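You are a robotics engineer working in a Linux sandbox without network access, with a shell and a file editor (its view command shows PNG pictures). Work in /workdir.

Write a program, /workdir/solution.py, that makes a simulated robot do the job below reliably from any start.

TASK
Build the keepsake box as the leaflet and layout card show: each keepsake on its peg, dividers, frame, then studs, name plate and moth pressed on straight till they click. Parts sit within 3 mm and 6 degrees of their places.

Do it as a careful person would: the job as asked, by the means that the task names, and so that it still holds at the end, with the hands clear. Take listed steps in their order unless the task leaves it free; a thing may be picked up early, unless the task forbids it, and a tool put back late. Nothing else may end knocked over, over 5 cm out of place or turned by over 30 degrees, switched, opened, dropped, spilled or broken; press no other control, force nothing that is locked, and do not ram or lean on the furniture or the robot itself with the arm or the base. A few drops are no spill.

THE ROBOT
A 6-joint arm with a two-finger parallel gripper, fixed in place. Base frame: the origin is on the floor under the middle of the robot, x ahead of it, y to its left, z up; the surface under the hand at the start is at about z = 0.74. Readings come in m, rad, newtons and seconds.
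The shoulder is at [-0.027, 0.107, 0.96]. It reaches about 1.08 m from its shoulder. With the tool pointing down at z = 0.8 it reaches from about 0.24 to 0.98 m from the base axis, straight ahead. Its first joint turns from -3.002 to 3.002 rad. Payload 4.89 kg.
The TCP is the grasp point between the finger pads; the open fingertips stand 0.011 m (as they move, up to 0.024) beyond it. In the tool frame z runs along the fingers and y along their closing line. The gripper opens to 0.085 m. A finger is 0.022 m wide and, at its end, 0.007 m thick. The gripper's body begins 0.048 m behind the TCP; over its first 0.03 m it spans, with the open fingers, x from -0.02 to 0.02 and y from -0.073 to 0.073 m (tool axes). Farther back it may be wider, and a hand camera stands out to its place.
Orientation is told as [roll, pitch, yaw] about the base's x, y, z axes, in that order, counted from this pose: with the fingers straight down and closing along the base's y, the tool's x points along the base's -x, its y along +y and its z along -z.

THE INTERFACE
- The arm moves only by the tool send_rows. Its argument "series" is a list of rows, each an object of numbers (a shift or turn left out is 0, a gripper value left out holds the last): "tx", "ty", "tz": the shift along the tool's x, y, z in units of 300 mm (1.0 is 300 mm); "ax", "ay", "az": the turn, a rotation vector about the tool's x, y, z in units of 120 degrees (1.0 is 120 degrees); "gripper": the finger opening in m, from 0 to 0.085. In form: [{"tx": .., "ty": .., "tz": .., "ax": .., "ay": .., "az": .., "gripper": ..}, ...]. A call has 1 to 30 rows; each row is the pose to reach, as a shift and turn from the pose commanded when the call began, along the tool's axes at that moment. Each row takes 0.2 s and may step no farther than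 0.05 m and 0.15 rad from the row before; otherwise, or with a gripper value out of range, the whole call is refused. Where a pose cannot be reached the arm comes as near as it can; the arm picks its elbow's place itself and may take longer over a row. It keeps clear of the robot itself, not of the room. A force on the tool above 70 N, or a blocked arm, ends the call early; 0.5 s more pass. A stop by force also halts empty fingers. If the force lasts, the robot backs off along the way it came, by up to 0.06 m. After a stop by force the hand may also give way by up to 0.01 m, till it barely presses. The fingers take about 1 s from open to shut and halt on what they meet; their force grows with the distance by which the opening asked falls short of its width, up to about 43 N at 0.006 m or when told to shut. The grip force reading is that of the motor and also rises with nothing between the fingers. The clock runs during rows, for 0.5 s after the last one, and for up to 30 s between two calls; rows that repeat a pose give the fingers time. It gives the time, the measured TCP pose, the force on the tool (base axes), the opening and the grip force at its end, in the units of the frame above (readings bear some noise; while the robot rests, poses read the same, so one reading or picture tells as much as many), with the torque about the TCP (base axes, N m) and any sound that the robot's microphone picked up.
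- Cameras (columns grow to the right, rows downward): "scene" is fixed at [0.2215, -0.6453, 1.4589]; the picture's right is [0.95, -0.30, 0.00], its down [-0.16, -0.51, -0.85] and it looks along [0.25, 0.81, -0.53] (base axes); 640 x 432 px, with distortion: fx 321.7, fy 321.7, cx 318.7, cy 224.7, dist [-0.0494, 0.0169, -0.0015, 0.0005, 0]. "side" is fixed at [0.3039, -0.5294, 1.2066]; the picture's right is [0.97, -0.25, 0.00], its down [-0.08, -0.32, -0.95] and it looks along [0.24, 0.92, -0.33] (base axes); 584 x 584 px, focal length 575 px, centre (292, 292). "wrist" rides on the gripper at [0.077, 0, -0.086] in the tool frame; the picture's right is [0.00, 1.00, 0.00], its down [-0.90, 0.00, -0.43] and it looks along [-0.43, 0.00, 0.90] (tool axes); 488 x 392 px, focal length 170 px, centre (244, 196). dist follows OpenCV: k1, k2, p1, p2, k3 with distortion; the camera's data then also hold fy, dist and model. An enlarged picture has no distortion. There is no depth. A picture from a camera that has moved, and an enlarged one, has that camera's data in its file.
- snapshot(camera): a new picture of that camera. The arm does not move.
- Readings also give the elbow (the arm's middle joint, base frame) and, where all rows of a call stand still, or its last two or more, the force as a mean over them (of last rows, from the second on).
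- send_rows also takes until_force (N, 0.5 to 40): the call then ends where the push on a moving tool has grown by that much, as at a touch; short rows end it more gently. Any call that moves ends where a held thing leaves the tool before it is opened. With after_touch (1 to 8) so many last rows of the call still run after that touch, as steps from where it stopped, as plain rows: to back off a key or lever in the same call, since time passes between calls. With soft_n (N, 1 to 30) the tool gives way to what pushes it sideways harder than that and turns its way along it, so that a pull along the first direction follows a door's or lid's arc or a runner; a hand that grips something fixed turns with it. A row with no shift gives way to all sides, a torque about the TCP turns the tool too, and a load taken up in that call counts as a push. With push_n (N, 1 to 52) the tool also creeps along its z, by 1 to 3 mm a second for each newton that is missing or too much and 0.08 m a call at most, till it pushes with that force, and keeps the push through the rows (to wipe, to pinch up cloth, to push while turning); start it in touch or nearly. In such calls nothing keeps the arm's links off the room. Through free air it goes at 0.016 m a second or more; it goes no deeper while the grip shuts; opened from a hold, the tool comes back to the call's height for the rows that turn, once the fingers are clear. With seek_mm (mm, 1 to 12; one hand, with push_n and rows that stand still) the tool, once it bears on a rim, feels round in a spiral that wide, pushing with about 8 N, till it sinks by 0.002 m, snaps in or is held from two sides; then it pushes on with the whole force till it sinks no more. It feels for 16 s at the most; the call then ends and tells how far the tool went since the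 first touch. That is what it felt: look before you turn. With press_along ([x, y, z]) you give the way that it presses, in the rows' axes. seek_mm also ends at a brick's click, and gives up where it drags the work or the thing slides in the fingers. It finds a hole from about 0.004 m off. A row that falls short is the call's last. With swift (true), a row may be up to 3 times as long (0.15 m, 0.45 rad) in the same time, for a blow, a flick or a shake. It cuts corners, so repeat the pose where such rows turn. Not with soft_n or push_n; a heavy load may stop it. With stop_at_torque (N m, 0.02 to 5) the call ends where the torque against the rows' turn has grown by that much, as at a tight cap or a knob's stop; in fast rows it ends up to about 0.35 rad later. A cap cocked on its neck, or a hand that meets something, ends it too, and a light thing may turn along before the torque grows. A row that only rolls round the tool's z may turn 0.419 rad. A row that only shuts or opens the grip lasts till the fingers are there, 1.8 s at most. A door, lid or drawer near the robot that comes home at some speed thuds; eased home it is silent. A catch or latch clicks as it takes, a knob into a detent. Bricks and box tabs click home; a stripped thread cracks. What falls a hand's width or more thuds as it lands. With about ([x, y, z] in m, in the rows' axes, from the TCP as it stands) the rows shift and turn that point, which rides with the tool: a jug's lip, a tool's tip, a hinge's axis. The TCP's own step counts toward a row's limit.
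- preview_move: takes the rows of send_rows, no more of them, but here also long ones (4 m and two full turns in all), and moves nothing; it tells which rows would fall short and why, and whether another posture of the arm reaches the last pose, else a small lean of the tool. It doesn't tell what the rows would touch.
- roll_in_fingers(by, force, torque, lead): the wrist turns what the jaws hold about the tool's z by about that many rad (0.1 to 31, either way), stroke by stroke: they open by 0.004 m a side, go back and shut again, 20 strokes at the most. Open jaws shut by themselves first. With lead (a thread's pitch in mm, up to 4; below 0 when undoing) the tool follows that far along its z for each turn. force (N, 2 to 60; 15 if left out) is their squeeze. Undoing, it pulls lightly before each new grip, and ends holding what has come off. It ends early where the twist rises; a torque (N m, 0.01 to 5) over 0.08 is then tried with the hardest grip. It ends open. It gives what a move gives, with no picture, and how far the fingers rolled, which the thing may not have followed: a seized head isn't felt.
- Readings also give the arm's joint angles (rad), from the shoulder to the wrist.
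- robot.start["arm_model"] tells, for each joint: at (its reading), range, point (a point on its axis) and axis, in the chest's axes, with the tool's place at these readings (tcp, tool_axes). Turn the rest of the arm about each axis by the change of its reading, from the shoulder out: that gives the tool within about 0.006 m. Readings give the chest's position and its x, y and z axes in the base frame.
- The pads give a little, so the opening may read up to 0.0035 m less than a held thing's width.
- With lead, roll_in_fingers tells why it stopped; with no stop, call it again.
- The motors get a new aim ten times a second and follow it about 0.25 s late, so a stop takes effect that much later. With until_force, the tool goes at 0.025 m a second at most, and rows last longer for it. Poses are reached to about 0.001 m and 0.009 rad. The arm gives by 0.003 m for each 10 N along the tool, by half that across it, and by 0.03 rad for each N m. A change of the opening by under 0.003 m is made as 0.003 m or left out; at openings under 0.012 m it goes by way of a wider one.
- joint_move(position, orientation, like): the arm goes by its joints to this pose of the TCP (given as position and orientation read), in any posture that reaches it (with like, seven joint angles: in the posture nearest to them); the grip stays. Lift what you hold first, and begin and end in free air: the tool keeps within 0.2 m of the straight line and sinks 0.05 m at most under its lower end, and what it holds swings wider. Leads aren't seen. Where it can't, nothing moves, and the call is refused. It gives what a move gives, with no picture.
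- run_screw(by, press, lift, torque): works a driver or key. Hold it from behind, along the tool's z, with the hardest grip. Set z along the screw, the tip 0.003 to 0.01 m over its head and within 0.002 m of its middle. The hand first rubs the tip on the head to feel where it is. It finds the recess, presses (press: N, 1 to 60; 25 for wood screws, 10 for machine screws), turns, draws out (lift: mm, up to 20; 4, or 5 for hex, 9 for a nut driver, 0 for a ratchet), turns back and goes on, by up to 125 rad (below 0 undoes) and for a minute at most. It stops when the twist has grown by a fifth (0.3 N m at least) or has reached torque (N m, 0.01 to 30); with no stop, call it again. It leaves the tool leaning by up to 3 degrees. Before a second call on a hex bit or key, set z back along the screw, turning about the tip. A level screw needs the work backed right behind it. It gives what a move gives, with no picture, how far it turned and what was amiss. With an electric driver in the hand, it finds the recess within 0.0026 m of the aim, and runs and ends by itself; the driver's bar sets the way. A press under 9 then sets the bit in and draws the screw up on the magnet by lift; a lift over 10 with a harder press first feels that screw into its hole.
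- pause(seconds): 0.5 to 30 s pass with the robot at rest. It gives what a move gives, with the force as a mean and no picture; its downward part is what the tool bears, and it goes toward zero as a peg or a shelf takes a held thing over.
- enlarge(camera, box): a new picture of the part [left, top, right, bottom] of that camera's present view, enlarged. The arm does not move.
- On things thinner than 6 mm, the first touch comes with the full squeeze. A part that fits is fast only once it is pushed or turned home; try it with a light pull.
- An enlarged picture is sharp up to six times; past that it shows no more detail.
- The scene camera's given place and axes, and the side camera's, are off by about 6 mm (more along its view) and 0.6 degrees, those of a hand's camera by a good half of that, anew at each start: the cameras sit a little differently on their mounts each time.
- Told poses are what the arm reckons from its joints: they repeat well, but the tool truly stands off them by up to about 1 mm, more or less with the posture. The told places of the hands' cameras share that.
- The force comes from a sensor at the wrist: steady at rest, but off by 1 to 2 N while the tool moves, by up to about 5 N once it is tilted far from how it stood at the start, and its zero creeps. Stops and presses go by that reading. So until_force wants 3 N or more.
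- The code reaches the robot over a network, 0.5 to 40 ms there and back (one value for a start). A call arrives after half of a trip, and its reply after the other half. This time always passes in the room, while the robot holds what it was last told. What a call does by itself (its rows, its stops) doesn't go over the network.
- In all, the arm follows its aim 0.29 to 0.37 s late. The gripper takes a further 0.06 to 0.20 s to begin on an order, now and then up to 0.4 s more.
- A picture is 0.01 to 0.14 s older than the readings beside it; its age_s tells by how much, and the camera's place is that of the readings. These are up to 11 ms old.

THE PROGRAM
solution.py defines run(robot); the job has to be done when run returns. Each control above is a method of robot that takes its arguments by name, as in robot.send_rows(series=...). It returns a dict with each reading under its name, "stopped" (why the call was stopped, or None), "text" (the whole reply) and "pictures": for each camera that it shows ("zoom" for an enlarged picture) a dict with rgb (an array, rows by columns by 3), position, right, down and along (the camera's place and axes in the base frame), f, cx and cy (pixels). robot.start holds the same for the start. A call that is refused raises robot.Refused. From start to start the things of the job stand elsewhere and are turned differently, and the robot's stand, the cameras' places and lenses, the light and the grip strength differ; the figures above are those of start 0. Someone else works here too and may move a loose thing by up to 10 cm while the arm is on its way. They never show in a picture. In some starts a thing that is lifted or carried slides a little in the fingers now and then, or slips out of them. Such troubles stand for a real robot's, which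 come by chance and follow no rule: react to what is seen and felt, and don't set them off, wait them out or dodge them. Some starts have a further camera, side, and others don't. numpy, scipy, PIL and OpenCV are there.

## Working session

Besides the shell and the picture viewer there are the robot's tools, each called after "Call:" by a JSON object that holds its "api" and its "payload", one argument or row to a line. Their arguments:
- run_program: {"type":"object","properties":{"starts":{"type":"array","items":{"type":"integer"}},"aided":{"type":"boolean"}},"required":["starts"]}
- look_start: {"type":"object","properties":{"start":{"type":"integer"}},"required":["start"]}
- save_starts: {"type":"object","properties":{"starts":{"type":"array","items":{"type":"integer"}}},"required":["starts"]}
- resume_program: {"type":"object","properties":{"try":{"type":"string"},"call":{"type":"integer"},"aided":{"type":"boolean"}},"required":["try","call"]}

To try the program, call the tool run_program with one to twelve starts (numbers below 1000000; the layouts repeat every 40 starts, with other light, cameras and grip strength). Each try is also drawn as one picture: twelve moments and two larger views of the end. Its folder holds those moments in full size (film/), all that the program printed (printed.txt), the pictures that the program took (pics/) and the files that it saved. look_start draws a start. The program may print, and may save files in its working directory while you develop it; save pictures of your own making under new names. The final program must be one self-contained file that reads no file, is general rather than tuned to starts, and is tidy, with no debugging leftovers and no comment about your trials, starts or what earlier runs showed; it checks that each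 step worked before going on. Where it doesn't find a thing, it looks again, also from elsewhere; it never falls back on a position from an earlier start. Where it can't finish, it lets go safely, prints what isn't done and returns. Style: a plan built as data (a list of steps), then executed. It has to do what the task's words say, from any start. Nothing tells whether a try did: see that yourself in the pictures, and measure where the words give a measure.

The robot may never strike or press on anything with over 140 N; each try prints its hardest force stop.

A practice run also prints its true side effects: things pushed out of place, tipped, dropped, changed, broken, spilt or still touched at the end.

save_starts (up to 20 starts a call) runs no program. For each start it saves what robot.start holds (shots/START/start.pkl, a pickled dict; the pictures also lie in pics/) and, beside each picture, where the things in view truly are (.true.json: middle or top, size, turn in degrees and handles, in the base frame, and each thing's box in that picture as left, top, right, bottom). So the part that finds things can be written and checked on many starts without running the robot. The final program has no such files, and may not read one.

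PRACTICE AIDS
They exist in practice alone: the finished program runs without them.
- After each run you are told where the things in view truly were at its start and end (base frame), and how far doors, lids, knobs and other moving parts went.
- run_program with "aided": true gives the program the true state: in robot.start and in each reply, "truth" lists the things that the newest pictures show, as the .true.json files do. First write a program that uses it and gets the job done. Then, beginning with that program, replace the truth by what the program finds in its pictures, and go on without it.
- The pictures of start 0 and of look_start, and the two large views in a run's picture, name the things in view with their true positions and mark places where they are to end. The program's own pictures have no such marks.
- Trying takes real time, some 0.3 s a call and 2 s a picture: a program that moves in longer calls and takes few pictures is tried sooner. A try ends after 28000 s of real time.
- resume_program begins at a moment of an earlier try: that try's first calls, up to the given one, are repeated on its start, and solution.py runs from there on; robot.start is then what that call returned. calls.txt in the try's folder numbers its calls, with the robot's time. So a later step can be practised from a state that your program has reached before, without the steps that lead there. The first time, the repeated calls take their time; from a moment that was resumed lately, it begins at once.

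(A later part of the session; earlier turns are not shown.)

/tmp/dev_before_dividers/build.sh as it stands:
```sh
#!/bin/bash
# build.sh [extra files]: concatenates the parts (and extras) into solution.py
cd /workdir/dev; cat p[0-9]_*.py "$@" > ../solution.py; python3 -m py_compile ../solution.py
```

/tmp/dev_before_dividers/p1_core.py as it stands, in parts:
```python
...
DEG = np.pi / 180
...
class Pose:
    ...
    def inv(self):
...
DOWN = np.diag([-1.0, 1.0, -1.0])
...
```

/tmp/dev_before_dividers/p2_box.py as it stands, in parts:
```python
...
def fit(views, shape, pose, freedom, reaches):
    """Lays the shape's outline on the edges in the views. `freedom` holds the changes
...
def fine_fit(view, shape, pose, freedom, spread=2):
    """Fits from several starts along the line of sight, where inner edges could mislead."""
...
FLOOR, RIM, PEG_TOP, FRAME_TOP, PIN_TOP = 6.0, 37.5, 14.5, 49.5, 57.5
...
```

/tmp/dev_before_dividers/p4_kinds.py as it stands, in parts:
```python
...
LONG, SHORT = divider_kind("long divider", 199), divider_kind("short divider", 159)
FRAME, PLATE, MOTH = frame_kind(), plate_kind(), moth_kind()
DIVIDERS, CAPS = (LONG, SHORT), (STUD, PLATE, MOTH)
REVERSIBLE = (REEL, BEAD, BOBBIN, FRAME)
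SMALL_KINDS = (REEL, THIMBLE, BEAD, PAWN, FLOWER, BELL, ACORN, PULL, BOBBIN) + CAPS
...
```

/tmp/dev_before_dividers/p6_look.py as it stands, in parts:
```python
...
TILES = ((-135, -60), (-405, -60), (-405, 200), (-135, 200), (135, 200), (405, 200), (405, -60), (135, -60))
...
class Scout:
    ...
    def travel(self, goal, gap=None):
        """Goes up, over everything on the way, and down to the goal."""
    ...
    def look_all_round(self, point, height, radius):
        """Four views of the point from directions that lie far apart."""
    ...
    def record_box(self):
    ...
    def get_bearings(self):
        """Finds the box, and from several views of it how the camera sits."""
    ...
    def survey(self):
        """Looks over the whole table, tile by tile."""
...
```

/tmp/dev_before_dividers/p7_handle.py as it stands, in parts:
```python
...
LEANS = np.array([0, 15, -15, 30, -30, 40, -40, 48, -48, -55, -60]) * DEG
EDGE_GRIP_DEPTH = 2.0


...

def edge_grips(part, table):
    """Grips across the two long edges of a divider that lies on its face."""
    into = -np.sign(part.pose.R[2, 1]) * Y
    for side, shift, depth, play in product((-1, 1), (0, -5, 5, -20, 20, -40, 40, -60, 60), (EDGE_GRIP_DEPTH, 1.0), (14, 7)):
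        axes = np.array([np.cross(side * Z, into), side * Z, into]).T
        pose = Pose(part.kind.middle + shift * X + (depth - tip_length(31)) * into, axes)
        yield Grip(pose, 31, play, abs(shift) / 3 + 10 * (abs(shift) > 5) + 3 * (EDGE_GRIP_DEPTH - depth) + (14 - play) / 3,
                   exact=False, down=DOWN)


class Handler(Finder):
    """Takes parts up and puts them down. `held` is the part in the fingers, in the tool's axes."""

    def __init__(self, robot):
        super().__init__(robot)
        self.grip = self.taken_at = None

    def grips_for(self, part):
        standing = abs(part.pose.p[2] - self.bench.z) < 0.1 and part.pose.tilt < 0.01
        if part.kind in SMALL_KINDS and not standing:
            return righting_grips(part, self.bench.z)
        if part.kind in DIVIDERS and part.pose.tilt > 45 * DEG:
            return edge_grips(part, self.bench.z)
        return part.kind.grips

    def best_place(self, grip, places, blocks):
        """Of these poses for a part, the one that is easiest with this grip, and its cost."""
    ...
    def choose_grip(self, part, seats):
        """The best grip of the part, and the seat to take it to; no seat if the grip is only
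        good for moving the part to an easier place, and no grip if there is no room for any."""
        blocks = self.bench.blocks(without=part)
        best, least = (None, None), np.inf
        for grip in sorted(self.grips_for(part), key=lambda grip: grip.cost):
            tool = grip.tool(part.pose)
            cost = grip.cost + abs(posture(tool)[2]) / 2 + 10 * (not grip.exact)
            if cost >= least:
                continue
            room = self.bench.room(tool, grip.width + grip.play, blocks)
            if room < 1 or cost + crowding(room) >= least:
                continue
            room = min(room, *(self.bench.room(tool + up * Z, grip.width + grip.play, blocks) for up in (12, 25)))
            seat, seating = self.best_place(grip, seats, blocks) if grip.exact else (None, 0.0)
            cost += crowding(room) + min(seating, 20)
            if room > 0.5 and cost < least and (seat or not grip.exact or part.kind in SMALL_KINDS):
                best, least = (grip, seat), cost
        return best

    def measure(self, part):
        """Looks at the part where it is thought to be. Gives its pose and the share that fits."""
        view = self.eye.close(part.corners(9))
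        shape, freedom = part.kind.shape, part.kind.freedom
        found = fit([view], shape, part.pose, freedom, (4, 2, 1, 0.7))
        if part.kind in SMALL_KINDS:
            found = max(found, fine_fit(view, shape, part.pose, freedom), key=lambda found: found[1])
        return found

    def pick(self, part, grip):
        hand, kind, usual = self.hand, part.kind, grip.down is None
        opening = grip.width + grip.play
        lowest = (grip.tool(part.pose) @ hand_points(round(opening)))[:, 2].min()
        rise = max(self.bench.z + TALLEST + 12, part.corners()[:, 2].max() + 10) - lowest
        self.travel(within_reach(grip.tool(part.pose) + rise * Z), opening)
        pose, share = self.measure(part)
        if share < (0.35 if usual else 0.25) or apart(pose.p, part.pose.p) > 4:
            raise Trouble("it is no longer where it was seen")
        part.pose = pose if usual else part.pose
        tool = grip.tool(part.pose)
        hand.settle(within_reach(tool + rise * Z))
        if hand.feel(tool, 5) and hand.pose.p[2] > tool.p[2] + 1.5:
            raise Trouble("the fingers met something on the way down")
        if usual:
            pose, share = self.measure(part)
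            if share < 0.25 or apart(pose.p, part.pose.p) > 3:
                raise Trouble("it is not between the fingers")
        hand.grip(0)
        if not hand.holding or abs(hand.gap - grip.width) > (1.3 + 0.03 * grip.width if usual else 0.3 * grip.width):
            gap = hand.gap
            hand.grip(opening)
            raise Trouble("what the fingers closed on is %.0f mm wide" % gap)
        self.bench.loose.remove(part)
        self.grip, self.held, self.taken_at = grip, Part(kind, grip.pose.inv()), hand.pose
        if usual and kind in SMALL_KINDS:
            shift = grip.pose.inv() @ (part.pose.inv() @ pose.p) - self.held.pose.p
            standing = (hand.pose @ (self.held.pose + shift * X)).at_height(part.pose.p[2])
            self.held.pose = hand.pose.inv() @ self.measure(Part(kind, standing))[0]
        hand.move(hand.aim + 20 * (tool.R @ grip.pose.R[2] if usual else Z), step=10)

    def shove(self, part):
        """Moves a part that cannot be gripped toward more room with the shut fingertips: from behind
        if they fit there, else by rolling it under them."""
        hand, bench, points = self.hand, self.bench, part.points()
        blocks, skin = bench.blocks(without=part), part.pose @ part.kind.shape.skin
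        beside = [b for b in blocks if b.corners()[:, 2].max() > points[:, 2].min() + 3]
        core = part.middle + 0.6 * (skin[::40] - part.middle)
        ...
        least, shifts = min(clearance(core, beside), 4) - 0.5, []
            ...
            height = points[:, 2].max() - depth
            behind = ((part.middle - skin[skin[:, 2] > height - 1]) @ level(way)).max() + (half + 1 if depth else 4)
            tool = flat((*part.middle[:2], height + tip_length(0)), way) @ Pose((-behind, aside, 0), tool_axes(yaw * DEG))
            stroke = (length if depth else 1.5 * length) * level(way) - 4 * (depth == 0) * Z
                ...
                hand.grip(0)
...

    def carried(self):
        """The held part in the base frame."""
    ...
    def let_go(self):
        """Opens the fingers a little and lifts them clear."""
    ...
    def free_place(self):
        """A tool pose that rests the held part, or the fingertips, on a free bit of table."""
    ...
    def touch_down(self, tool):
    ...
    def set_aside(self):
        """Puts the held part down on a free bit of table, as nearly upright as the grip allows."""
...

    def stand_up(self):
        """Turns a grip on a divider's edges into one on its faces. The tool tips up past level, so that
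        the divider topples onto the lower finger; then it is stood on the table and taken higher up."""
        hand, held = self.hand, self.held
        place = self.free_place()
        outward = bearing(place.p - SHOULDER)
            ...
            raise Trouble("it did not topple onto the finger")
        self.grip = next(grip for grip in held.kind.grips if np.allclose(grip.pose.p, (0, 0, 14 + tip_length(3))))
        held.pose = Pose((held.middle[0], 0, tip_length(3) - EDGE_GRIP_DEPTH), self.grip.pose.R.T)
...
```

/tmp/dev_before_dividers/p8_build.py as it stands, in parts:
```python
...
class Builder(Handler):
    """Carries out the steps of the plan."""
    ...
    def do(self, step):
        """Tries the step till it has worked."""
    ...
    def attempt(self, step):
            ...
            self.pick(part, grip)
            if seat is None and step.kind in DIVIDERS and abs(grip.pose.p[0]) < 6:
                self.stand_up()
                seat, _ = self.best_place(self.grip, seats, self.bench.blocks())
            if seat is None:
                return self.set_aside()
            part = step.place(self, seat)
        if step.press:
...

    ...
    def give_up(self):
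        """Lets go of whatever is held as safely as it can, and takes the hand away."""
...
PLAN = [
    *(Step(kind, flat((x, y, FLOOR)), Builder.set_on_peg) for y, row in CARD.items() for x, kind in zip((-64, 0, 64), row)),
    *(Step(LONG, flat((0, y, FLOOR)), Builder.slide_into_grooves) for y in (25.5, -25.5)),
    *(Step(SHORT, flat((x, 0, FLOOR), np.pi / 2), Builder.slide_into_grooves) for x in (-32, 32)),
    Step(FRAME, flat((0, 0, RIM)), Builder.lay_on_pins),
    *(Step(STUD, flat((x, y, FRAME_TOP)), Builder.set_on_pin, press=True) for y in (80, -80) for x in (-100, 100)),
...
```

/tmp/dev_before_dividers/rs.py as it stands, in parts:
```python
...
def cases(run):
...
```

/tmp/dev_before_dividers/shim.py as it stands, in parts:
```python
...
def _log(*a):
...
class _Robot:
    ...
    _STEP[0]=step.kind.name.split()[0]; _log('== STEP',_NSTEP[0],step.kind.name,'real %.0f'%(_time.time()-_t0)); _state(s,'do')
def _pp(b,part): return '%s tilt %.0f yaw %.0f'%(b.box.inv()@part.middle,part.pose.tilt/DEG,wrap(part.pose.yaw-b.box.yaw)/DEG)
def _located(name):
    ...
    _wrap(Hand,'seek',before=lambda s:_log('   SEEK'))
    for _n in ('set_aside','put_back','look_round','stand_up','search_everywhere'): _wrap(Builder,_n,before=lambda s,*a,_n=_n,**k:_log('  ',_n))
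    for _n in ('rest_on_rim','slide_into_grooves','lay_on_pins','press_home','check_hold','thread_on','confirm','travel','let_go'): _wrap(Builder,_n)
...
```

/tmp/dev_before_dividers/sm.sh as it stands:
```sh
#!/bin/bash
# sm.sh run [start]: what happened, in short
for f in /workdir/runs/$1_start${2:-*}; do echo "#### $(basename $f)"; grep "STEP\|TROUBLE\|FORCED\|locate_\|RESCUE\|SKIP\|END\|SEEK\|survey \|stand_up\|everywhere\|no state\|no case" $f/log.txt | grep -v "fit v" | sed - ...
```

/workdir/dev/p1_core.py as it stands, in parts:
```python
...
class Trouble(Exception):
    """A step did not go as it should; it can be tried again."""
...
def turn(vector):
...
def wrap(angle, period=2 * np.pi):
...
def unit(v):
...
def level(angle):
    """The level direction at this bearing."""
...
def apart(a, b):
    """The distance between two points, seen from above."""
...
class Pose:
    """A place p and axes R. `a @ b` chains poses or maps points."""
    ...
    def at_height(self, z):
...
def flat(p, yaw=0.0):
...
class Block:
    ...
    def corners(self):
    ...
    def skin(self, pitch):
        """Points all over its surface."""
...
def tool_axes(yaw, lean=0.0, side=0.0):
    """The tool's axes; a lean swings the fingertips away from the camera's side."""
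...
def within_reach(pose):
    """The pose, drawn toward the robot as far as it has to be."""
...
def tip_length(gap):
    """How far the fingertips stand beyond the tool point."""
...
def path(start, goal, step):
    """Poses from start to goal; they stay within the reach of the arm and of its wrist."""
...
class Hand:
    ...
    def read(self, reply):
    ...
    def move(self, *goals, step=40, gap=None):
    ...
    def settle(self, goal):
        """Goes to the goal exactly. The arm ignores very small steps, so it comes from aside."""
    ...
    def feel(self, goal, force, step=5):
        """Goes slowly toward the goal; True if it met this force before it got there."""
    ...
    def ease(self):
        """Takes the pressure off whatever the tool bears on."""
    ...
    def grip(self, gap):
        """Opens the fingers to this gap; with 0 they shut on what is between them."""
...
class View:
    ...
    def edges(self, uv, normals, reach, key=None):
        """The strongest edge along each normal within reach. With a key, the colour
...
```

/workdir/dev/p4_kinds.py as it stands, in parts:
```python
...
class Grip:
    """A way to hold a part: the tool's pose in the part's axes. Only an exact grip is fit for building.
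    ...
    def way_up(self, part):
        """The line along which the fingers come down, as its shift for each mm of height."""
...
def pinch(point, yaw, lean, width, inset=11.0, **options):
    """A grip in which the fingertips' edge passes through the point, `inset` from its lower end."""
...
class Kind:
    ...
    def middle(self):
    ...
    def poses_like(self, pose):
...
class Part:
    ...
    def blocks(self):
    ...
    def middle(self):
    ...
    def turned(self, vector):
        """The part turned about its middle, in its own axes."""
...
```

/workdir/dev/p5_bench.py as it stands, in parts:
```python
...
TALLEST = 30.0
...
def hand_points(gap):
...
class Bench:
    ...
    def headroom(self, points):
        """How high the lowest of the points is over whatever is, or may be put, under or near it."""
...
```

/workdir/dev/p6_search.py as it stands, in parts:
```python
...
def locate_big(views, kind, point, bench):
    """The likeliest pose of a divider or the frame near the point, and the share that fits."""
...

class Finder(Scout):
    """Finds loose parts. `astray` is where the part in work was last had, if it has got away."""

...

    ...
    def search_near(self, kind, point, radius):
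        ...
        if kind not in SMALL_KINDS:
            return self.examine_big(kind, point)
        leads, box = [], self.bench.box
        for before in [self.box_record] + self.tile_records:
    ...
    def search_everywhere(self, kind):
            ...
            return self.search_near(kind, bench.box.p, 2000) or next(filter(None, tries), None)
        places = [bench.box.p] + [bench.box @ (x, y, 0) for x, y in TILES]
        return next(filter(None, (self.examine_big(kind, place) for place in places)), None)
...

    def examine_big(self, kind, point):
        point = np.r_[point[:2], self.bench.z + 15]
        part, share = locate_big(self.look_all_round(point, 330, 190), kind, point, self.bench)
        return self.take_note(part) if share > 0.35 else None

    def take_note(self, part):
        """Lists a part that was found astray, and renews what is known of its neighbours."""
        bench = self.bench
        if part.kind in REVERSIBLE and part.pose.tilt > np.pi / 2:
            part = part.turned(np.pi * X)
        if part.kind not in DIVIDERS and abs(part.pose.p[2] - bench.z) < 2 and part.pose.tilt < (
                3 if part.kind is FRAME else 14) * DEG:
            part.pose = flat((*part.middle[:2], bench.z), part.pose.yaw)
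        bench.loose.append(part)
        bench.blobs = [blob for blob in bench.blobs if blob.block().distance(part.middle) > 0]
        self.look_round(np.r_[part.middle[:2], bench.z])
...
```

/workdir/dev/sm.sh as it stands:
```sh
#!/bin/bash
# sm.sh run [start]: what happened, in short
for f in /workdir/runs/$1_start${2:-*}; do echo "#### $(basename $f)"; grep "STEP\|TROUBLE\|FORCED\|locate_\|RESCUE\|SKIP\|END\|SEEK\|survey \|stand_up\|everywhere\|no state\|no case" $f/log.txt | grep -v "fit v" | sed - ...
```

```bash
cd /workdir; python3 - <<'E'
import re
def sub(f,a,b):
    s=open('dev/'+f).read(); assert s.count(a)==1,(f,a,s.count(a)); open('dev/'+f,'w').write(s.replace(a,b))
def between(f,a,b,new):
    s=open('dev/'+f).read(); i=s.index(a); j=s.index(b,i); open('dev/'+f,'w').write(s[:i]+new+s[j:])

between('p6_search.py','    def examine_big(self','        bench.loose.append(part)\n        bench.blobs','''    def examine_big(self, kind, point):
        """Looks from all sides for a divider or the frame; again from over it, if it is seen off to one side."""
        for _ in range(2):
            point = np.r_[point[:2], self.bench.z + 55]
            part, score = locate_big(self.look_all_round(point, 270, 180), kind, point, self.bench)
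            if score < 0.25 or apart(part.middle, point) < 50:
                break
            point = part.middle
        return self.take_note(part) if score > 0.4 else None

    def take_note(self, part):
        """Lists a part that was found astray, and renews what is known of its neighbours."""
        bench = self.bench
        part = evened(part, bench.z)
''')
sub('p6_search.py','''class Finder(Scout):''','''def evened(part, table):
    """The part with its pose made exact, if it is seen to stand or lie about level."""
    kind = part.kind
    if kind in REVERSIBLE and part.pose.tilt > np.pi / 2:
        part = part.turned(np.pi * X)
    if kind in DIVIDERS:
        if part.middle[2] < table + 4.5:
            lying = flat((*part.middle[:2], table + 1.5), part.pose.yaw) @ Pose(R=turn(np.sign(part.roll) * np.pi / 2 * X))
            return Part(kind, lying @ Pose(-kind.middle))
        off = wrap(part.roll, np.pi / 2)
        return part.turned(-off * X) if abs(off) < 8 * DEG else part
    if abs(part.pose.p[2] - table) < 2 and part.pose.tilt < (3 if kind is FRAME else 14) * DEG:
        return Part(kind, flat((*part.middle[:2], table), part.pose.yaw))
    return part


class Finder(Scout):''')
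sub('p6_search.py','''            return self.examine_big(kind, point)
        leads''','''            return self.examine_big(kind, point) or self.examine_big(kind, self.bench.box.p)
        leads''')
sub('p6_search.py','''        places = [bench.box.p] + [bench.box @ (x, y, 0) for x, y in TILES]''','''        places = [bench.box @ (x, y, 0) for x, y in sorted(TILES + ((0, 0),), key=np.linalg.norm)]''')

between('p7_handle.py','def edge_grips(','class Handler','''def divider_grips(part, table):
    """Grips of a divider that lies or leans anyhow: across its faces, or across its long edges."""
    along, _, up = part.pose.R.T
    plumb = unit(along[2] * along - Z)
    section = np.array(list(product((0,), (-1.5, 1.5), np.linspace(-15.5, 15.5, 32)))) @ part.pose.R.T
    for side, way in product(np.r_[wrap(part.roll, np.pi / 2), np.arange(-30, 31, 10) * DEG], (along, -along)):
        ahead = turn(side * along) @ plumb
        axes = np.array([way, np.cross(ahead, way), ahead]).T
        _, ys, zs = (section @ axes).T
        skew, on_edges = abs(wrap(part.roll - side, np.pi / 2)) / DEG, abs(up @ ahead) < 0.7
        if skew > (25 if on_edges else 42):
            continue
        depths = zs.max() + np.array((4, 2, 0)) if on_edges else zs.min() + np.array((20, 14, 9))
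        for shift, (shallower, depth), play in product((0, -5, 5, -18, 18, -32, 32, -48, 48, -64, 64), enumerate(depths), (14, 7)):
            between = ys[zs < depth + 1]
            width = np.ptp(ys) if on_edges else 3.0
            tips = part.middle + shift * along + axes @ (0, (between.min() + between.max()) / 2, depth)
            topples = on_edges and skew < 3 and abs(shift) <= 5
            cost = 12 * (not topples) + skew / 5 + abs(side) * 7 + abs(shift) / 8 + 2 * shallower + (14 - play) / 3
            yield Grip(part.pose.inv() @ Pose(tips - tip_length(width) * ahead, axes), width, np.ptp(between) - width + play,
                       cost, exact=False, down=DOWN if on_edges or up[2] > 0 else tool_axes(0, side=25 * DEG),
                       reach=4.5 * (tips[2] < table + 0.5), topples=topples)


''')
sub('p7_handle.py','EDGE_GRIP_DEPTH = 2.0\n','')
sub('p7_handle.py','''        if part.kind in DIVIDERS and part.pose.tilt > 45 * DEG:
            return edge_grips(part, self.bench.z)
''','''        if part.kind in DIVIDERS:
            return part.kind.grips * int(part.pose.tilt < 10 * DEG) + list(divider_grips(part, self.bench.z))
''')
sub('p7_handle.py','''            room = min(room, *(self.bench.room(tool + up * Z, grip.width + grip.play, blocks) for up in (12, 25)))
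''','''            stages = [(12, grip.play), (25, grip.play)] + [(0, 4)] * (part.kind in DIVIDERS)
            room = min(room, *(self.bench.room(tool + up * grip.way_up(part.pose), grip.width + play, blocks)
                               for up, play in stages))
''')
sub('p7_handle.py','''            found = max(found, fine_fit(view, shape, part.pose, freedom), key=lambda found: found[1])
''','''            found = max(found, fine_fit(view, shape, part.pose, freedom), key=lambda found: found[1])
        elif found[1] < 0.4 or part.pose.tilt > 10 * DEG:
            found = fit([view], part.kind.plain_shape, part.pose, freedom, (4, 2, 1, 0.7))
''')
between('p7_handle.py','    def pick(self','        self.bench.loose.remove(part)\n        self.grip,','''    def pick(self, part, grip):
        hand, kind, usual = self.hand, part.kind, grip.down is None
        opening, up = grip.width + grip.play, grip.way_up(part.pose)
        lowest = (grip.tool(part.pose) @ hand_points(round(opening)))[:, 2].min()
        rise = (max(self.bench.z + TALLEST + 12, part.corners()[:, 2].max() + 10) - lowest) * up
        self.travel(within_reach(grip.tool(part.pose) + rise), opening)
        pose, share = self.measure(part)
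        if share < (0.35 if usual else 0.25) or apart(pose.p, part.pose.p) > 4:
            raise Trouble("it is no longer where it was seen")
        part.pose = pose if usual else part.pose
        tool = grip.tool(part.pose)
        hand.settle(within_reach(tool + rise))
        if hand.feel(tool + -grip.reach * up, 5) and hand.pose.p[2] > tool.p[2] + 1.5:
            raise Trouble("the fingers met something on the way down")
        if usual:
            pose, share = self.measure(part)
            if share < 0.25 or apart(pose.p, part.pose.p) > 3:
                raise Trouble("it is not between the fingers")
        hand.grip(0)
        if not hand.holding or abs(hand.gap - grip.width) > (1.3 + 0.03 * grip.width if usual else max(6, 0.3 * grip.width)):
            gap = hand.gap
            hand.grip(opening)
            raise Trouble("what the fingers closed on is %.0f mm wide" % gap)
''')
sub('p7_handle.py','''grip.pose.R[2] if usual else Z), step=10)''','''grip.pose.R[2] if usual else up), step=10)''')
sub('p7_handle.py','''            behind = ((part.middle - skin[skin[:, 2] > height - 1]) @ level(way)).max() + (half + 1 if depth else 4)
''','''            rear = ((part.middle - skin[skin[:, 2] > height - 1]) @ level(way)).max()
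            behind = rear + half + 1 if depth else (rear + 4) * (part.kind in SMALL_KINDS)
''')
between('p7_handle.py','    def stand_up(self','\n\n\n' if False else '        hand, held = self.hand, self.held\n        place = self.free_place()','''    def stand_up(self):
        """Stands a divider that is held by its edges on the table. The tool tips up past level, so that
        the divider topples onto the lower finger and can be gripped by its faces."""
''')
s=open('dev/p7_handle.py').read(); i=s.index('        self.grip = next(grip for grip in held.kind.grips')
s=s[:i]+'''        self.grip = pinch(np.zeros(3), np.pi, 0, 3, down=DOWN)
        held.pose = Pose((held.middle[0], 0, tip_length(3) - 2), self.grip.pose.R.T)
        hand.move(high, step=25)
        self.touch_down(place)
        hand.ease()
        hand.grip(12)
        hand.move(hand.aim + 14 * Z, step=5)
        hand.grip(0)
        self.let_go()


'''
open('dev/p7_handle.py','w').write(s)
sub('p8_build.py','''            if seat is None and step.kind in DIVIDERS and abs(grip.pose.p[0]) < 6:
                self.stand_up()
                seat, _ = self.best_place(self.grip, seats, self.bench.blocks())
            if seat is None:
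                return self.set_aside()
''','''            if seat is None:
                return self.stand_up() if grip.topples and abs(self.hand.gap - 31) < 1.5 else self.set_aside()
''')
E
grep -n "def free_place" -A22 dev/p7_handle.py | head -5
cat > /tmp/e3.py <<'E'
exec(open('/workdir/dev/rs.py').read())
import time
C={3:(370,440,514,537,786,860),6:(360,431,476,515,590),10:(381,470,585,852),11:(381,402,627)}
for s,calls in C.items():
    for c,n,l in cases('031_start%d'%s):
        if c in calls:
            views,kind,where,bench=l()
            part,share=locate_big(views,kind,where,bench); part=evened(part,bench.z); bench.loose.append(part)
            h=Builder.__new__(Builder); h.bench=bench; t=time.time()
            seat=bench.box@(PLAN[9].seat if kind is LONG else PLAN[11].seat)
            g,st=h.choose_grip(part,kind.poses_like(seat))
            f=lambda p:'%s r%.0f y%.0f pit%.0f'%(np.round(bench.box.inv()@p.middle,1),p.roll/DEG,wrap(p.pose.yaw-bench.box.yaw)/DEG,np.arcsin(p.pose.R[2,0])/DEG)
            if g is None: print(s,c,f(part),'NONE'); continue
            T=g.tool(part.pose)
            print(s,c,kind.name[:5],f(part),'| cost %.1f w %.1f play %.1f shift %.0f tilt %.0f reach %.1f top %d exact %d tipz %.1f t %.1f'%(g.cost,g.width,g.play,g.pose.p[0],180-T.tilt/DEG,g.reach,g.topples,g.exact,(T@(0,0,tip_length(g.width)))[2]-bench.z,time.time()-t))
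E
python3 /tmp/e3.py
```

```text
214:    def free_place(self):
215-        """A tool pose that rests the held part, or the fingertips, on a free bit of table."""
216-        bench, held, grip = self.bench, self.held, self.grip
217-        axes = grip.pose.R if grip.down is None else grip.down
218-        outline = np.vstack([b.skin(10) for b in held.blocks()])
3 370 long  [76.3 38.5 35.3] r90 y9 pit16 | cost 2.0 w 31.0 play 14.0 shift 0 tilt 16 reach 0.0 top 1 exact 0 tipz 31.9 t 0.4
3 440 long  [260.6 -15.1  15.4] r-0 y-0 pit-0 | cost 3.0 w 3.0 play 9.0 shift -36 tilt 0 reach 0.0 top 0 exact 1 tipz 6.9 t 0.5
3 514 short [-15.2 -17.3  44.4] r31 y-27 pit12 | cost 19.9 w 3.0 play 14.4 shift 32 tilt 32 reach 0.0 top 0 exact 0 tipz 47.4 t 0.5
3 537 short [262.4 137.2  19.8] r0 y0 pit-0 | cost 4.8 w 3.0 play 9.0 shift 0 tilt 0 reach 0.0 top 0 exact 1 tipz 23.3 t 0.3
3 786 short [264.5 162.3  14.6] r-90 y-25 pit-0 | cost 23.2 w 31.0 play 14.0 shift -64 tilt 10 reach 0.0 top 0 exact 0 tipz 6.5 t 0.3
3 860 short [ -9.4 -14.4  37.2] r40 y-23 pit14 | cost 24.9 w 3.0 play 14.0 shift 64 tilt 42 reach 0.0 top 0 exact 0 tipz 49.4 t 2.0
6 360 long  [ 27.5 -26.7  39.6] r90 y41 pit0 | cost 0.0 w 31.0 play 14.0 shift -0 tilt 0 reach 0.0 top 1 exact 0 tipz 34.1 t 0.1
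6 431 long  [226.  -71.4   1.5] r-90 y109 pit0 | cost 4.0 w 31.0 play 14.0 shift 0 tilt 0 reach 4.5 top 1 exact 0 tipz 0.0 t 0.1
6 476 long  [266.1   0.5   1.5] r90 y-27 pit0 | cost 4.0 w 31.0 play 14.0 shift -0 tilt 0 reach 4.5 top 1 exact 0 tipz 0.0 t 0.2
6 515 long  [260.1 -15.6  14.9] r0 y15 pit-0 | cost 3.0 w 3.0 play 9.0 shift -36 tilt 0 reach 0.0 top 0 exact 1 tipz 6.4 t 0.8
6 590 short [ 27.1 -47.1  39.2] r90 y11 pit0 | cost 4.0 w 31.0 play 14.0 shift -0 tilt 0 reach 0.0 top 1 exact 0 tipz 37.7 t 0.3
10 381 long  [78.  37.7 38.5] r90 y-7 pit5 | cost 4.6 w 31.0 play 14.0 shift -5 tilt 5 reach 0.0 top 1 exact 0 tipz 36.6 t 0.3
10 470 long  [265.6 171.3  21.3] r0 y-1 pit0 | cost 10.1 w 3.0 play 9.0 shift -32 tilt 20 reach 0.0 top 0 exact 1 tipz 24.7 t 1.0
10 585 long  [219.2 -17.2   1.5] r-90 y-50 pit0 | cost 4.0 w 31.0 play 14.0 shift 0 tilt 0 reach 4.5 top 1 exact 0 tipz 0.0 t 0.1
10 852 short [-15.9 -12.6  18.5] r40 y-36 pit-0 | cost 23.9 w 3.0 play 8.6 shift -0 tilt 30 reach 0.0 top 0 exact 0 tipz 23.3 t 1.9
11 381 long  [137.3 117.5   1.5] r-90 y-2 pit0 | cost 4.0 w 31.0 play 14.0 shift 0 tilt 0 reach 4.5 top 1 exact 0 tipz 0.0 t 0.2
11 402 long  [135.5 107.3   1.5] r-90 y-9 pit0 | cost 4.6 w 31.0 play 14.0 shift 5 tilt 0 reach 4.5 top 1 exact 0 tipz 0.0 t 0.2
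11 627 long  [132.7  95.7   1.5] r-90 y-34 pit0 | cost 20.0 w 31.0 play 14.0 shift 32 tilt 0 reach 4.5 top 0 exact 0 tipz 0.0 t 0.4
```

```bash
cd /workdir; sed -i 's/cost = 12 \* (not topples)/cost = 20 * (not topples)/' dev/p7_handle.py
cat > dev/t_3.py <<'E'
def _dropper2(step,rng):
    place=step.place; done=[0]
    def w(self,seat):
        if done[0]: return place(self,seat)
        done[0]=1; h=self.hand; held=self.held; phase=rng.choice(['rack','way','way','way','rest','rest'])
        rest=(seat@Pose((0,9,RIM-FLOOR))+18*Z)@held.pose.inv()
        pts=np.vstack([hand_points(round(h.gap+20))[::5]]+[b.skin(6) for b in held.blocks()])
        if phase=='rest': tool=rest
        else:
            line=path(h.aim,rest,12); tool=line[int(len(line)*rng.uniform(0.1,1))] if phase=='way' else line[0]
            tool=tool.at_height(rest.p[2]+(20 if phase=='way' else -20)); tool=tool+max(0,12-self.bench.headroom(tool@pts))*Z
        tool=Pose(tool.p,tool.R@turn(rng.normal()*3*DEG*X))
        self.travel(tool); _log('  FORCED DROP',phase,'at',_pp(self.bench,self.carried()))
        h.grip(min(85,h.gap+30)); h.move(h.aim+25*Z); h.grip(0); h.holding=False
        raise Trouble('forced drop')
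    step.place=w
def run(robot):
    b=Builder(_Robot(robot)); b.get_bearings(); b.survey()
    rng=np.random.default_rng(int(abs(b.bench.box.p[0])*10))
    for i in (9,10,11,12): _dropper2(PLAN[i],rng)
    try:
        for i in range(13): b.do(PLAN[i])
    except Stuck as e: print('STUCK',e); _log('SKIP',e); b.give_up()
    b.record_box(); _log('END real %.0f'%(_time.time()-_t0)); print('built',len(b.bench.built))
E
sed -i "s/return '%s tilt %.0f yaw %.0f'%(b.box.inv()@part.middle,part.pose.tilt\/DEG,/return '%s tilt %.0f pit %.0f yaw %.0f'%(np.round(b.box.inv()@part.middle),part.pose.tilt\/DEG,np.arcsin(part.pose.R[2,0])\/DEG,/" dev/shim.py
sed -i "s/for _n in ('set_aside','put_back','look_round','stand_up','search_everywhere')/for _n in ('set_aside','put_back','look_round','stand_up','search_everywhere','shove')/" dev/shim.py
bash dev/build.sh shim.py t_drop.py t_3.py
bash dev/sm.sh 031 10 | awk '/STEP 15 /{f=1} f' | head -24
```

```text
[1103] == STEP 15 stud
[1120] FORCED DROP at [-232.7 218.8 47.6 ] tilt 0 yaw -173
[1135] locate_small v354-357 [-198.9 225.4 8.24] tilt 90 yaw 100 score 0.9 cpu 2
[1138] grip 6.1 w 16.0 lean 30 play 12 RESCUE then 55 -> tilt 5
[1171] locate_small v364-367 [-267.4 103.4 5.07] tilt 4 yaw 64 score 0.7 cpu 2
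[1191] SEEK
[1192] !! TROUBLE in thread_on it does not go on
[1215] locate_small v379-382 [146.7 40.1 5.79] tilt 86 yaw -151 score 0.3 cpu 2
[1224] locate_small v383-386 [ 243.7 -118.3 6.78] tilt 69 yaw 113 score 0.2 cpu 2
[1233] locate_small v387-390 [270.2 61.3 18.5 ] tilt 68 yaw -179 score 0.4 cpu 2
[1242] locate_small v391-394 [102.3 86.2 54.03] tilt 71 yaw -175 score 0.4 cpu 3
[1251] locate_small v395-398 [187.4 140.0 10.99] tilt 95 yaw -2 score 0.3 cpu 2
[1275] SEEK
[1287] == STEP 16 stud
[1322] == STEP 17 stud
[1350] survey 7 blobs 2 boards True ['short divider']
[1350] search_everywhere
[1376] locate_small v444-447 [128.9 36.8 17.97] tilt 87 yaw -93 score 0.3 cpu 2
[1385] locate_small v448-451 [206.6 131.1 39.07] tilt 66 yaw -159 score 0.3 cpu 3
[1394] locate_small v452-455 [ 243.6 -118.2 5.81] tilt 66 yaw 112 score 0.2 cpu 2
[1403] locate_small v456-459 [270.2 61.2 18.44] tilt 69 yaw 180 score 0.3 cpu 2
[1411] locate_small v460-463 [288.8 125.3 19.51] tilt 89 yaw -89 score 0.3 cpu 2
[1420] locate_small v464-467 [232.1 77.2 15.76] tilt 44 yaw 65 score 0.2 cpu 2
[1430] locate_small v468-471 [287.0 130.2 37.8 ] tilt 69 yaw -177 score 0.4 cpu 2
```

Call:
{"api": "run_program", "payload": {
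  "starts": [43,47,51,52]
}}

```text
start 43: the program ran to its end; ended at 1273 s after 781 calls; force stops 0; side effects: none; picture: runs/032_start43/film.png
truly, at the start (base frame, m): long divider middle [0.876, 0.294, 0.76], turned -45.0 degrees; short divider middle [0.851, 0.269, 0.76], turned -45.0 degrees; long divider middle [0.925, 0.343, 0.76], turned -45.0 degrees; short divider middle [0.901, 0.319, 0.76], turned -45.0 degrees; red thread reel middle [0.856, 0.104, 0.754], turned -33.0 degrees; silver thimble middle [0.735, 0.248, 0.752], turned -71.0 degrees; blue melon bead middle [0.643, 0.203, 0.75], turned 45.0 degrees; chess pawn middle [0.81, 0.405, 0.755], turned -53.0 degrees; clay flower middle [0.83, 0.167, 0.751], turned 134.0 degrees; brass bell middle [0.722, 0.138, 0.754], turned 12.0 degrees; wooden acorn middle [0.551, 0.256, 0.754], turned -87.0 degrees; china drawer pull middle [0.822, 0.481, 0.752], turned -111.0 degrees; green thread bobbin middle [0.698, 0.216, 0.75], turned 17.0 degrees; face frame middle [0.356, 0.638, 0.746], turned 135.0 degrees; corner stud middle [0.422, 0.433, 0.745], turned -141.0 degrees; corner stud middle [0.528, 0.772, 0.745], turned -45.0 degrees
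truly, at the end (base frame, m): long divider middle [0.637, 0.425, 0.761], turned 135.0 degrees; short divider middle [0.828, 0.041, 0.756], turned -30.0 degrees; long divider middle [0.601, 0.39, 0.761], turned -45.0 degrees; short divider middle [0.596, 0.43, 0.761], turned 45.0 degrees; red thread reel middle [0.61, 0.488, 0.76], turned 17.0 degrees; silver thimble middle [0.655, 0.443, 0.758], turned -52.0 degrees; blue melon bead middle [0.701, 0.398, 0.756], turned 85.0 degrees; chess pawn middle [0.573, 0.453, 0.76], turned -15.0 degrees; clay flower middle [0.619, 0.407, 0.757], turned 165.0 degrees; brass bell middle [0.664, 0.362, 0.76], turned -8.0 degrees; wooden acorn middle [0.538, 0.417, 0.759], turned -58.0 degrees; china drawer pull middle [0.583, 0.371, 0.758], turned -105.0 degrees; green thread bobbin middle [0.628, 0.326, 0.756], turned 42.0 degrees; face frame middle [0.356, 0.638, 0.746], turned 135.0 degrees; corner stud middle [0.422, 0.433, 0.745], turned -141.0 degrees; corner stud middle [0.528, 0.772, 0.745], turned -45.0 degrees
long divider: forced drop
long divider: forced drop
short divider: forced drop
STUCK it was not found
built 12

start 47: the program ran to its end; ended at 1417 s after 823 calls; force stops 0; side effects: none; picture: runs/032_start47/film.png
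truly, at the start (base frame, m): long divider middle [0.805, 0.364, 0.76], turned -45.0 degrees; short divider middle [0.781, 0.34, 0.76], turned -45.0 degrees; long divider middle [0.855, 0.414, 0.76], turned -45.0 degrees; short divider middle [0.83, 0.389, 0.76], turned -45.0 degrees; red thread reel middle [0.685, 0.363, 0.754], turned 157.0 degrees; silver thimble middle [0.95, 0.471, 0.752], turned 13.0 degrees; blue melon bead middle [0.413, 0.4, 0.75], turned -13.0 degrees; chess pawn middle [0.5, 0.315, 0.755], turned -139.0 degrees; clay flower middle [0.717, 0.163, 0.751], turned 110.0 degrees; brass bell middle [0.734, 0.242, 0.754], turned 163.0 degrees; wooden acorn middle [0.647, 0.248, 0.754], turned 142.0 degrees; china drawer pull middle [0.776, 0.129, 0.752], turned 33.0 degrees; green thread bobbin middle [0.833, 0.219, 0.75], turned -73.0 degrees; face frame middle [0.28, 0.653, 0.746], turned -36.0 degrees; corner stud middle [0.677, 0.571, 0.745], turned -4.0 degrees; corner stud middle [0.378, 0.451, 0.745], turned 22.0 degrees
truly, at the end (base frame, m): long divider middle [0.565, 0.497, 0.761], turned -45.0 degrees; short divider middle [0.525, 0.501, 0.761], turned 45.0 degrees; long divider middle [0.529, 0.461, 0.761], turned -45.0 degrees; short divider middle [0.57, 0.456, 0.761], turned 45.0 degrees; red thread reel middle [0.538, 0.56, 0.76], turned -176.0 degrees; silver thimble middle [0.584, 0.515, 0.757], turned -43.0 degrees; blue melon bead middle [0.629, 0.47, 0.756], turned 2.0 degrees; chess pawn middle [0.503, 0.524, 0.76], turned -117.0 degrees; clay flower middle [0.548, 0.478, 0.757], turned 133.0 degrees; brass bell middle [0.593, 0.433, 0.76], turned 146.0 degrees; wooden acorn middle [0.466, 0.488, 0.759], turned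 -178.0 degrees; china drawer pull middle [0.512, 0.443, 0.758], turned 63.0 degrees; green thread bobbin middle [0.558, 0.397, 0.756], turned -55.0 degrees; face frame middle [0.28, 0.653, 0.746], turned -36.0 degrees; corner stud middle [0.677, 0.571, 0.745], turned -4.0 degrees; corner stud middle [0.378, 0.451, 0.745], turned 22.0 degrees
acorn: it is no longer where it was seen
long divider: forced drop
long divider: forced drop
long divider: what the fingers closed on is 0 mm wide
short divider: forced drop
short divider: forced drop
built 13

start 51: the program ran to its end; ended at 1143 s after 714 calls; force stops 0; side effects: none; picture: runs/032_start51/film.png
truly, at the start (base frame, m): long divider middle [0.841, 0.329, 0.76], turned -45.0 degrees; short divider middle [0.816, 0.304, 0.76], turned -45.0 degrees; long divider middle [0.89, 0.378, 0.76], turned -45.0 degrees; short divider middle [0.865, 0.354, 0.76], turned -45.0 degrees; red thread reel middle [0.724, 0.323, 0.754], turned -180.0 degrees; silver thimble middle [0.967, 0.417, 0.752], turned 36.0 degrees; blue melon bead middle [0.77, 0.139, 0.75], turned 74.0 degrees; chess pawn middle [0.695, 0.264, 0.755], turned -21.0 degrees; clay flower middle [0.833, 0.167, 0.751], turned -140.0 degrees; brass bell middle [0.696, 0.523, 0.754], turned 70.0 degrees; wooden acorn middle [0.69, 0.198, 0.754], turned 1.0 degrees; china drawer pull middle [0.542, 0.276, 0.752], turned -37.0 degrees; green thread bobbin middle [0.898, 0.209, 0.75], turned 26.0 degrees; face frame middle [0.317, 0.579, 0.746], turned -52.0 degrees; corner stud middle [0.509, 0.631, 0.745], turned -33.0 degrees; corner stud middle [0.32, 0.797, 0.745], turned -107.0 degrees
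truly, at the end (base frame, m): long divider middle [0.601, 0.461, 0.761], turned -45.0 degrees; short divider middle [0.816, 0.304, 0.76], turned -44.0 degrees; long divider middle [0.69, 0.407, 0.779], turned 157.0 degrees; short divider middle [0.865, 0.354, 0.76], turned -45.0 degrees; red thread reel middle [0.573, 0.524, 0.76], turned -146.0 degrees; silver thimble middle [0.619, 0.479, 0.758], turned 42.0 degrees; blue melon bead middle [0.664, 0.434, 0.756], turned 121.0 degrees; chess pawn middle [0.538, 0.487, 0.76], turned 16.0 degrees; clay flower middle [0.583, 0.442, 0.757], turned -104.0 degrees; brass bell middle [0.629, 0.397, 0.76], turned 29.0 degrees; wooden acorn middle [0.502, 0.451, 0.759], turned 37.0 degrees; china drawer pull middle [0.547, 0.406, 0.758], turned -16.0 degrees; green thread bobbin middle [0.593, 0.361, 0.756], turned 51.0 degrees; face frame middle [0.317, 0.579, 0.746], turned -52.0 degrees; corner stud middle [0.509, 0.631, 0.745], turned -33.0 degrees; corner stud middle [0.32, 0.797, 0.745], turned -107.0 degrees
long divider: forced drop
long divider: forced drop
long divider: what the fingers closed on is 0 mm wide
long divider: what the fingers closed on is 0 mm wide
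long divider: what the fingers closed on is 0 mm wide
long divider: what the fingers closed on is 0 mm wide
long divider: what the fingers closed on is 0 mm wide
long divider: what the fingers closed on is 0 mm wide
long divider: what the fingers closed on is 0 mm wide
long divider: what the fingers closed on is 0 mm wide
long divider: what the fingers closed on is 0 mm wide
long divider: what the fingers closed on is 0 mm wide
long divider: what the fingers closed on is 0 mm wide
long divider: what the fingers closed on is 0 mm wide
long divider: what the fingers closed on is 0 mm wide
STUCK what the fingers closed on is 0 mm wide
built 10

start 52: the program ran to its end; ended at 1058 s after 676 calls; force stops 0; side effects: none; picture: runs/032_start52/film.png
truly, at the start (base frame, m): long divider middle [0.77, 0.329, 0.76], turned -45.0 degrees; short divider middle [0.745, 0.304, 0.76], turned -45.0 degrees; long divider middle [0.819, 0.379, 0.76], turned -45.0 degrees; short divider middle [0.795, 0.354, 0.76], turned -45.0 degrees; red thread reel middle [0.309, 0.454, 0.754], turned 146.0 degrees; silver thimble middle [0.463, 0.305, 0.752], turned -108.0 degrees; blue melon bead middle [0.671, 0.139, 0.75], turned -23.0 degrees; chess pawn middle [0.596, 0.21, 0.755], turned -93.0 degrees; clay flower middle [0.559, 0.238, 0.751], turned -61.0 degrees; brass bell middle [0.797, 0.193, 0.754], turned 86.0 degrees; wooden acorn middle [0.561, 0.163, 0.754], turned 57.0 degrees; china drawer pull middle [0.416, 0.348, 0.752], turned -85.0 degrees; green thread bobbin middle [0.637, 0.353, 0.75], turned 20.0 degrees; face frame middle [0.225, 0.637, 0.746], turned -43.0 degrees; corner stud middle [0.356, 0.876, 0.745], turned -167.0 degrees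; corner stud middle [0.444, 0.655, 0.745], turned -148.0 degrees
truly, at the end (base frame, m): long divider middle [0.53, 0.46, 0.761], turned 135.0 degrees; short divider middle [0.49, 0.465, 0.761], turned 45.0 degrees; long divider middle [0.495, 0.424, 0.761], turned 135.0 degrees; short divider middle [0.535, 0.42, 0.761], turned 45.0 degrees; red thread reel middle [0.503, 0.524, 0.76], turned 143.0 degrees; silver thimble middle [0.549, 0.478, 0.757], turned -114.0 degrees; blue melon bead middle [0.594, 0.432, 0.756], turned 21.0 degrees; chess pawn middle [0.467, 0.488, 0.76], turned -43.0 degrees; clay flower middle [0.513, 0.442, 0.757], turned -46.0 degrees; brass bell middle [0.557, 0.397, 0.76], turned 73.0 degrees; wooden acorn middle [0.431, 0.452, 0.759], turned 92.0 degrees; china drawer pull middle [0.476, 0.406, 0.758], turned -88.0 degrees; green thread bobbin middle [0.522, 0.361, 0.756], turned 76.0 degrees; face frame middle [0.225, 0.637, 0.746], turned -43.0 degrees; corner stud middle [0.356, 0.876, 0.745], turned -167.0 degrees; corner stud middle [0.444, 0.655, 0.745], turned -148.0 degrees
long divider: forced drop
long divider: forced drop
short divider: forced drop
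short divider: forced drop
built 13
```

```bash
cd /workdir; f(){ bash dev/sm.sh 032 $1 | awk '/STEP 9 /{f=1} f||/####/' | sed -e 's/locate_big //' -e 's/ cpu.*//' -e 's/ divider//' -e 's/RESCUE then/->/' | head -$2; }; f 43 48; f 47 40; f 51 22; f 52 30
```

```text
#### 032_start43
[304] == STEP 9 long
[320] FORCED DROP way at [97. 83. 91.] tilt 3 pit 0 yaw 109
[332] v125-128 [73. 87. 39.] tilt 90 pit 0 yaw 104 score 0.8
[334] grip 24.0 w 31.0 lean 0 play 14 -> 0 -> tilt 90
[357] v131-134 [ 429. -112. 3.] tilt 83 pit 0 yaw 15 score 0.7
[359] grip 4.0 w 31.0 lean 0 play 14 -> 0 -> tilt 90
[367] stand_up
[390] v137-140 [ 429. -111. 15.] tilt 1 pit 0 yaw 14 score 0.8
[414] == STEP 10 long
[429] FORCED DROP way at [123. 70. 91.] tilt 1 pit 0 yaw -0
[442] v150-153 [130. 70. 48.] tilt 20 pit -20 yaw 1 score 0.6
[444] grip 20.0 w 3.0 lean 20 play 14 -> 0 -> tilt 0
[466] v156-159 [261. -41. 15.] tilt 0 pit -0 yaw 134 score 0.6
[490] == STEP 11 short
[505] FORCED DROP way at [228. 61. 91.] tilt 5 pit -0 yaw 10
[518] v169-172 [217. 90. 12.] tilt 89 pit 8 yaw 18 score 0.6
[521] grip 0.0 w 31.0 lean 8 play 14 -> 0 -> tilt 90
[529] stand_up
[552] v175-178 [ 410. -128. 2.] tilt 89 pit 0 yaw 15 score 0.8
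[554] grip 4.0 w 31.0 lean 0 play 14 -> 0 -> tilt 90
[562] stand_up
[586] v181-184 [ 404. -121. 1.] tilt 91 pit 0 yaw -0 score 0.7
[589] grip 4.0 w 31.0 lean 0 play 14 -> 0 -> tilt 90
[597] stand_up
[620] v187-190 [ 281. -214. 22.] tilt 111 pit -2 yaw -5 score -0.0
[630] v191-194 [ 8. -185. 62.] tilt 17 pit -16 yaw -1 score -0.4
[656] == STEP 12 short
[686] survey 7 blobs 2 boards True ['frame']
[688] search_everywhere
[696] v221-224 [ 4. -184. 65.] tilt 160 pit -19 yaw -4 score -0.3
[705] v225-228 [-160. -191. 97.] tilt 117 pit -25 yaw -5 score -0.1
[714] v229-232 [ 37. -206. 28.] tilt 97 pit -10 yaw -2 score 0.1
[723] v233-236 [-123. -21. 48.] tilt 25 pit 5 yaw 11 score -0.1
[731] v237-240 [133. 400. 79.] tilt 75 pit -12 yaw 54 score 0.5
[733] v241-241 [-59. 386. 57.] tilt 16 pit -15 yaw -7 score 0.2
[742] v242-245 [-439. -229. 20.] tilt 95 pit -5 yaw -1 score 0.0
[751] v246-249 [ 407. -112. 16.] tilt 1 pit -0 yaw 15 score 0.8
[760] v250-253 [ 297. -209. 27.] tilt 63 pit 6 yaw 0 score 0.1
[769] v254-257 [-189. 199. 21.] tilt 28 pit 5 yaw 48 score 0.0
[776] v258-260 [668. 237. 77.] tilt 43 pit 12 yaw 0 score -0.5
[776] SKIP it was not found
[781] END
#### 032_start47
[351] == STEP 9 long
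[367] FORCED DROP rack at [252. 98. 57.] tilt 3 pit 0 yaw 0
[381] v142-145 [246. 116. 16.] tilt 85 pit -0 yaw 0 score 0.5
[383] NO GRIP -> RESCUE by shove
[399] v147-150 [220. 109. 14.] tilt 85 pit 7 yaw 0 score 0.7
[401] grip 28.0 w 31.0 lean 7 play 14 -> 0 -> tilt 90
[421] v153-156 [476. -14. 1.] tilt 90 pit -0 yaw 90 score 0.6
[424] grip 4.0 w 31.0 lean 0 play 14 -> 0 -> tilt 90
[430] stand_up
[452] v159-162 [476. -15. 15.] tilt 0 pit -0 yaw 90 score 0.6
[476] == STEP 10 long
[490] FORCED DROP way at [65. 33. 91.] tilt 4 pit 0 yaw -0
[503] v172-175 [58. 20. 40.] tilt 95 pit 0 yaw -13 score 0.6
[506] grip 4.0 w 31.0 lean 0 play 14 -> 0 -> tilt 90
[513] !! TROUBLE in pick what the fingers closed on is 0 mm wide
[524] v178-181 [58. 20. 40.] tilt 94 pit 0 yaw -15 score 0.6
[527] grip 0.6 w 31.0 lean 0 play 14 -> 0 -> tilt 90
[535] stand_up
[557] v184-187 [477. -16. 15.] tilt 1 pit -0 yaw 90 score 0.6
[581] == STEP 11 short
[596] FORCED DROP rest at [-40. 1. 71.] tilt 2 pit -0 yaw 90
[608] v197-200 [-40. 1. 54.] tilt 0 pit 0 yaw 90 score 0.6
[631] == STEP 12 short
[646] FORCED DROP way at [133. 64. 91.] tilt 1 pit 0 yaw 49
[659] v210-213 [187. 23. 1.] tilt 91 pit -0 yaw 61 score 0.7
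[668] v214-217 [187. 24. 2.] tilt 96 pit -0 yaw 61 score 0.6
[671] grip 4.0 w 31.0 lean 0 play 14 -> 0 -> tilt 90
[679] stand_up
[701] v220-223 [493. -16. 2.] tilt 96 pit 0 yaw 90 score 0.6
[703] grip 4.0 w 31.0 lean 0 play 14 -> 0 -> tilt 90
[711] stand_up
[733] v226-229 [461. -16. 3.] tilt 96 pit 0 yaw 89 score 0.6
[736] grip 4.0 w 31.0 lean 0 play 14 -> 0 -> tilt 90
[743] stand_up
[765] v232-235 [493. -16. 2.] tilt 96 pit 0 yaw 90 score 0.6
[767] grip 4.0 w 31.0 lean 0 play 14 -> 0 -> tilt 90
[775] stand_up
[797] v238-241 [478. -17. 16.] tilt 2 pit -0 yaw 90 score 0.6
[823] END
#### 032_start51
[326] == STEP 9 long
[342] FORCED DROP way at [137. 70. 91.] tilt 1 pit -0 yaw 0
[355] v132-135 [144. 70. 30.] tilt 81 pit -15 yaw 31 score 0.7
[357] grip 1.1 w 31.0 lean 17 play 14 -> 0 -> tilt 90
[365] stand_up
[387] v138-141 [429. -64. 16.] tilt 1 pit -0 yaw 60 score 0.9
[410] == STEP 10 long
[425] FORCED DROP way at [102. 69. 90.] tilt 0 pit 0 yaw -113
[438] v151-154 [99. 43. 41.] tilt 85 pit 1 yaw 36 score 0.7
[441] grip 4.0 w 31.0 lean 1 play 14 -> 0 -> tilt 90
[449] !! TROUBLE in pick what the fingers closed on is 0 mm wide
[459] v157-160 [93. 52. 41.] tilt 85 pit 1 yaw 36 score 0.6
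[462] grip 4.0 w 31.0 lean 1 play 14 -> 0 -> tilt 90
[470] !! TROUBLE in pick what the fingers closed on is 0 mm wide
[481] v163-166 [93. 52. 41.] tilt 85 pit 1 yaw 37 score 0.6
[484] grip 4.0 w 31.0 lean 1 play 14 -> 0 -> tilt 90
[492] !! TROUBLE in pick what the fingers closed on is 0 mm wide
[503] v169-172 [95. 51. 41.] tilt 85 pit 1 yaw 35 score 0.6
[506] grip 4.0 w 31.0 lean 1 play 14 -> 0 -> tilt 90
[514] !! TROUBLE in pick what the fingers closed on is 0 mm wide
[525] v175-178 [94. 53. 40.] tilt 91 pit 1 yaw 38 score 0.6
#### 032_start52
[283] == STEP 9 long
[299] FORCED DROP way at [57. 49. 91.] tilt 2 pit -0 yaw -0
[312] v114-117 [37. 41. 32.] tilt 73 pit 12 yaw 17 score 0.7
[315] grip 5.1 w 31.0 lean 21 play 7 -> 0 -> tilt 90
[323] stand_up
[346] v120-123 [261. -39. 15.] tilt 0 pit -0 yaw -0 score 0.7
[371] == STEP 10 long
[387] FORCED DROP rest at [ -0. -34. 71.] tilt 0 pit -0 yaw -180
[400] v133-136 [ -1. -35. 53.] tilt 0 pit -0 yaw 0 score 0.8
[424] == STEP 11 short
[439] FORCED DROP rack at [251. 62. 57.] tilt 4 pit -0 yaw 3
[452] v146-149 [251. 80. 15.] tilt 89 pit -0 yaw 5 score 0.7
[455] grip 24.0 w 31.0 lean 0 play 14 -> 0 -> tilt 90
[477] v152-155 [284. -15. 1.] tilt 90 pit -0 yaw -14 score 0.7
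[480] grip 4.0 w 31.0 lean 0 play 14 -> 0 -> tilt 90
[488] stand_up
[511] v158-161 [285. -15. 15.] tilt 0 pit 0 yaw -15 score 0.8
[535] == STEP 12 short
[550] FORCED DROP rack at [252. 133. 58.] tilt 4 pit -0 yaw 4
[563] v171-174 [249. 159. 16.] tilt 89 pit -0 yaw 15 score 0.6
[565] grip 26.0 w 31.0 lean 0 play 14 -> 0 -> tilt 90
[587] v177-180 [284. -16. 2.] tilt 83 pit 0 yaw -15 score 0.7
[590] grip 4.0 w 31.0 lean 0 play 14 -> 0 -> tilt 90
[598] stand_up
[621] v183-186 [290. -1. 2.] tilt 82 pit -0 yaw -15 score 0.7
[624] grip 4.0 w 31.0 lean 0 play 14 -> 0 -> tilt 90
[630] stand_up
[653] v189-192 [285. -16. 15.] tilt 1 pit 0 yaw -14 score 0.8
[676] END
```

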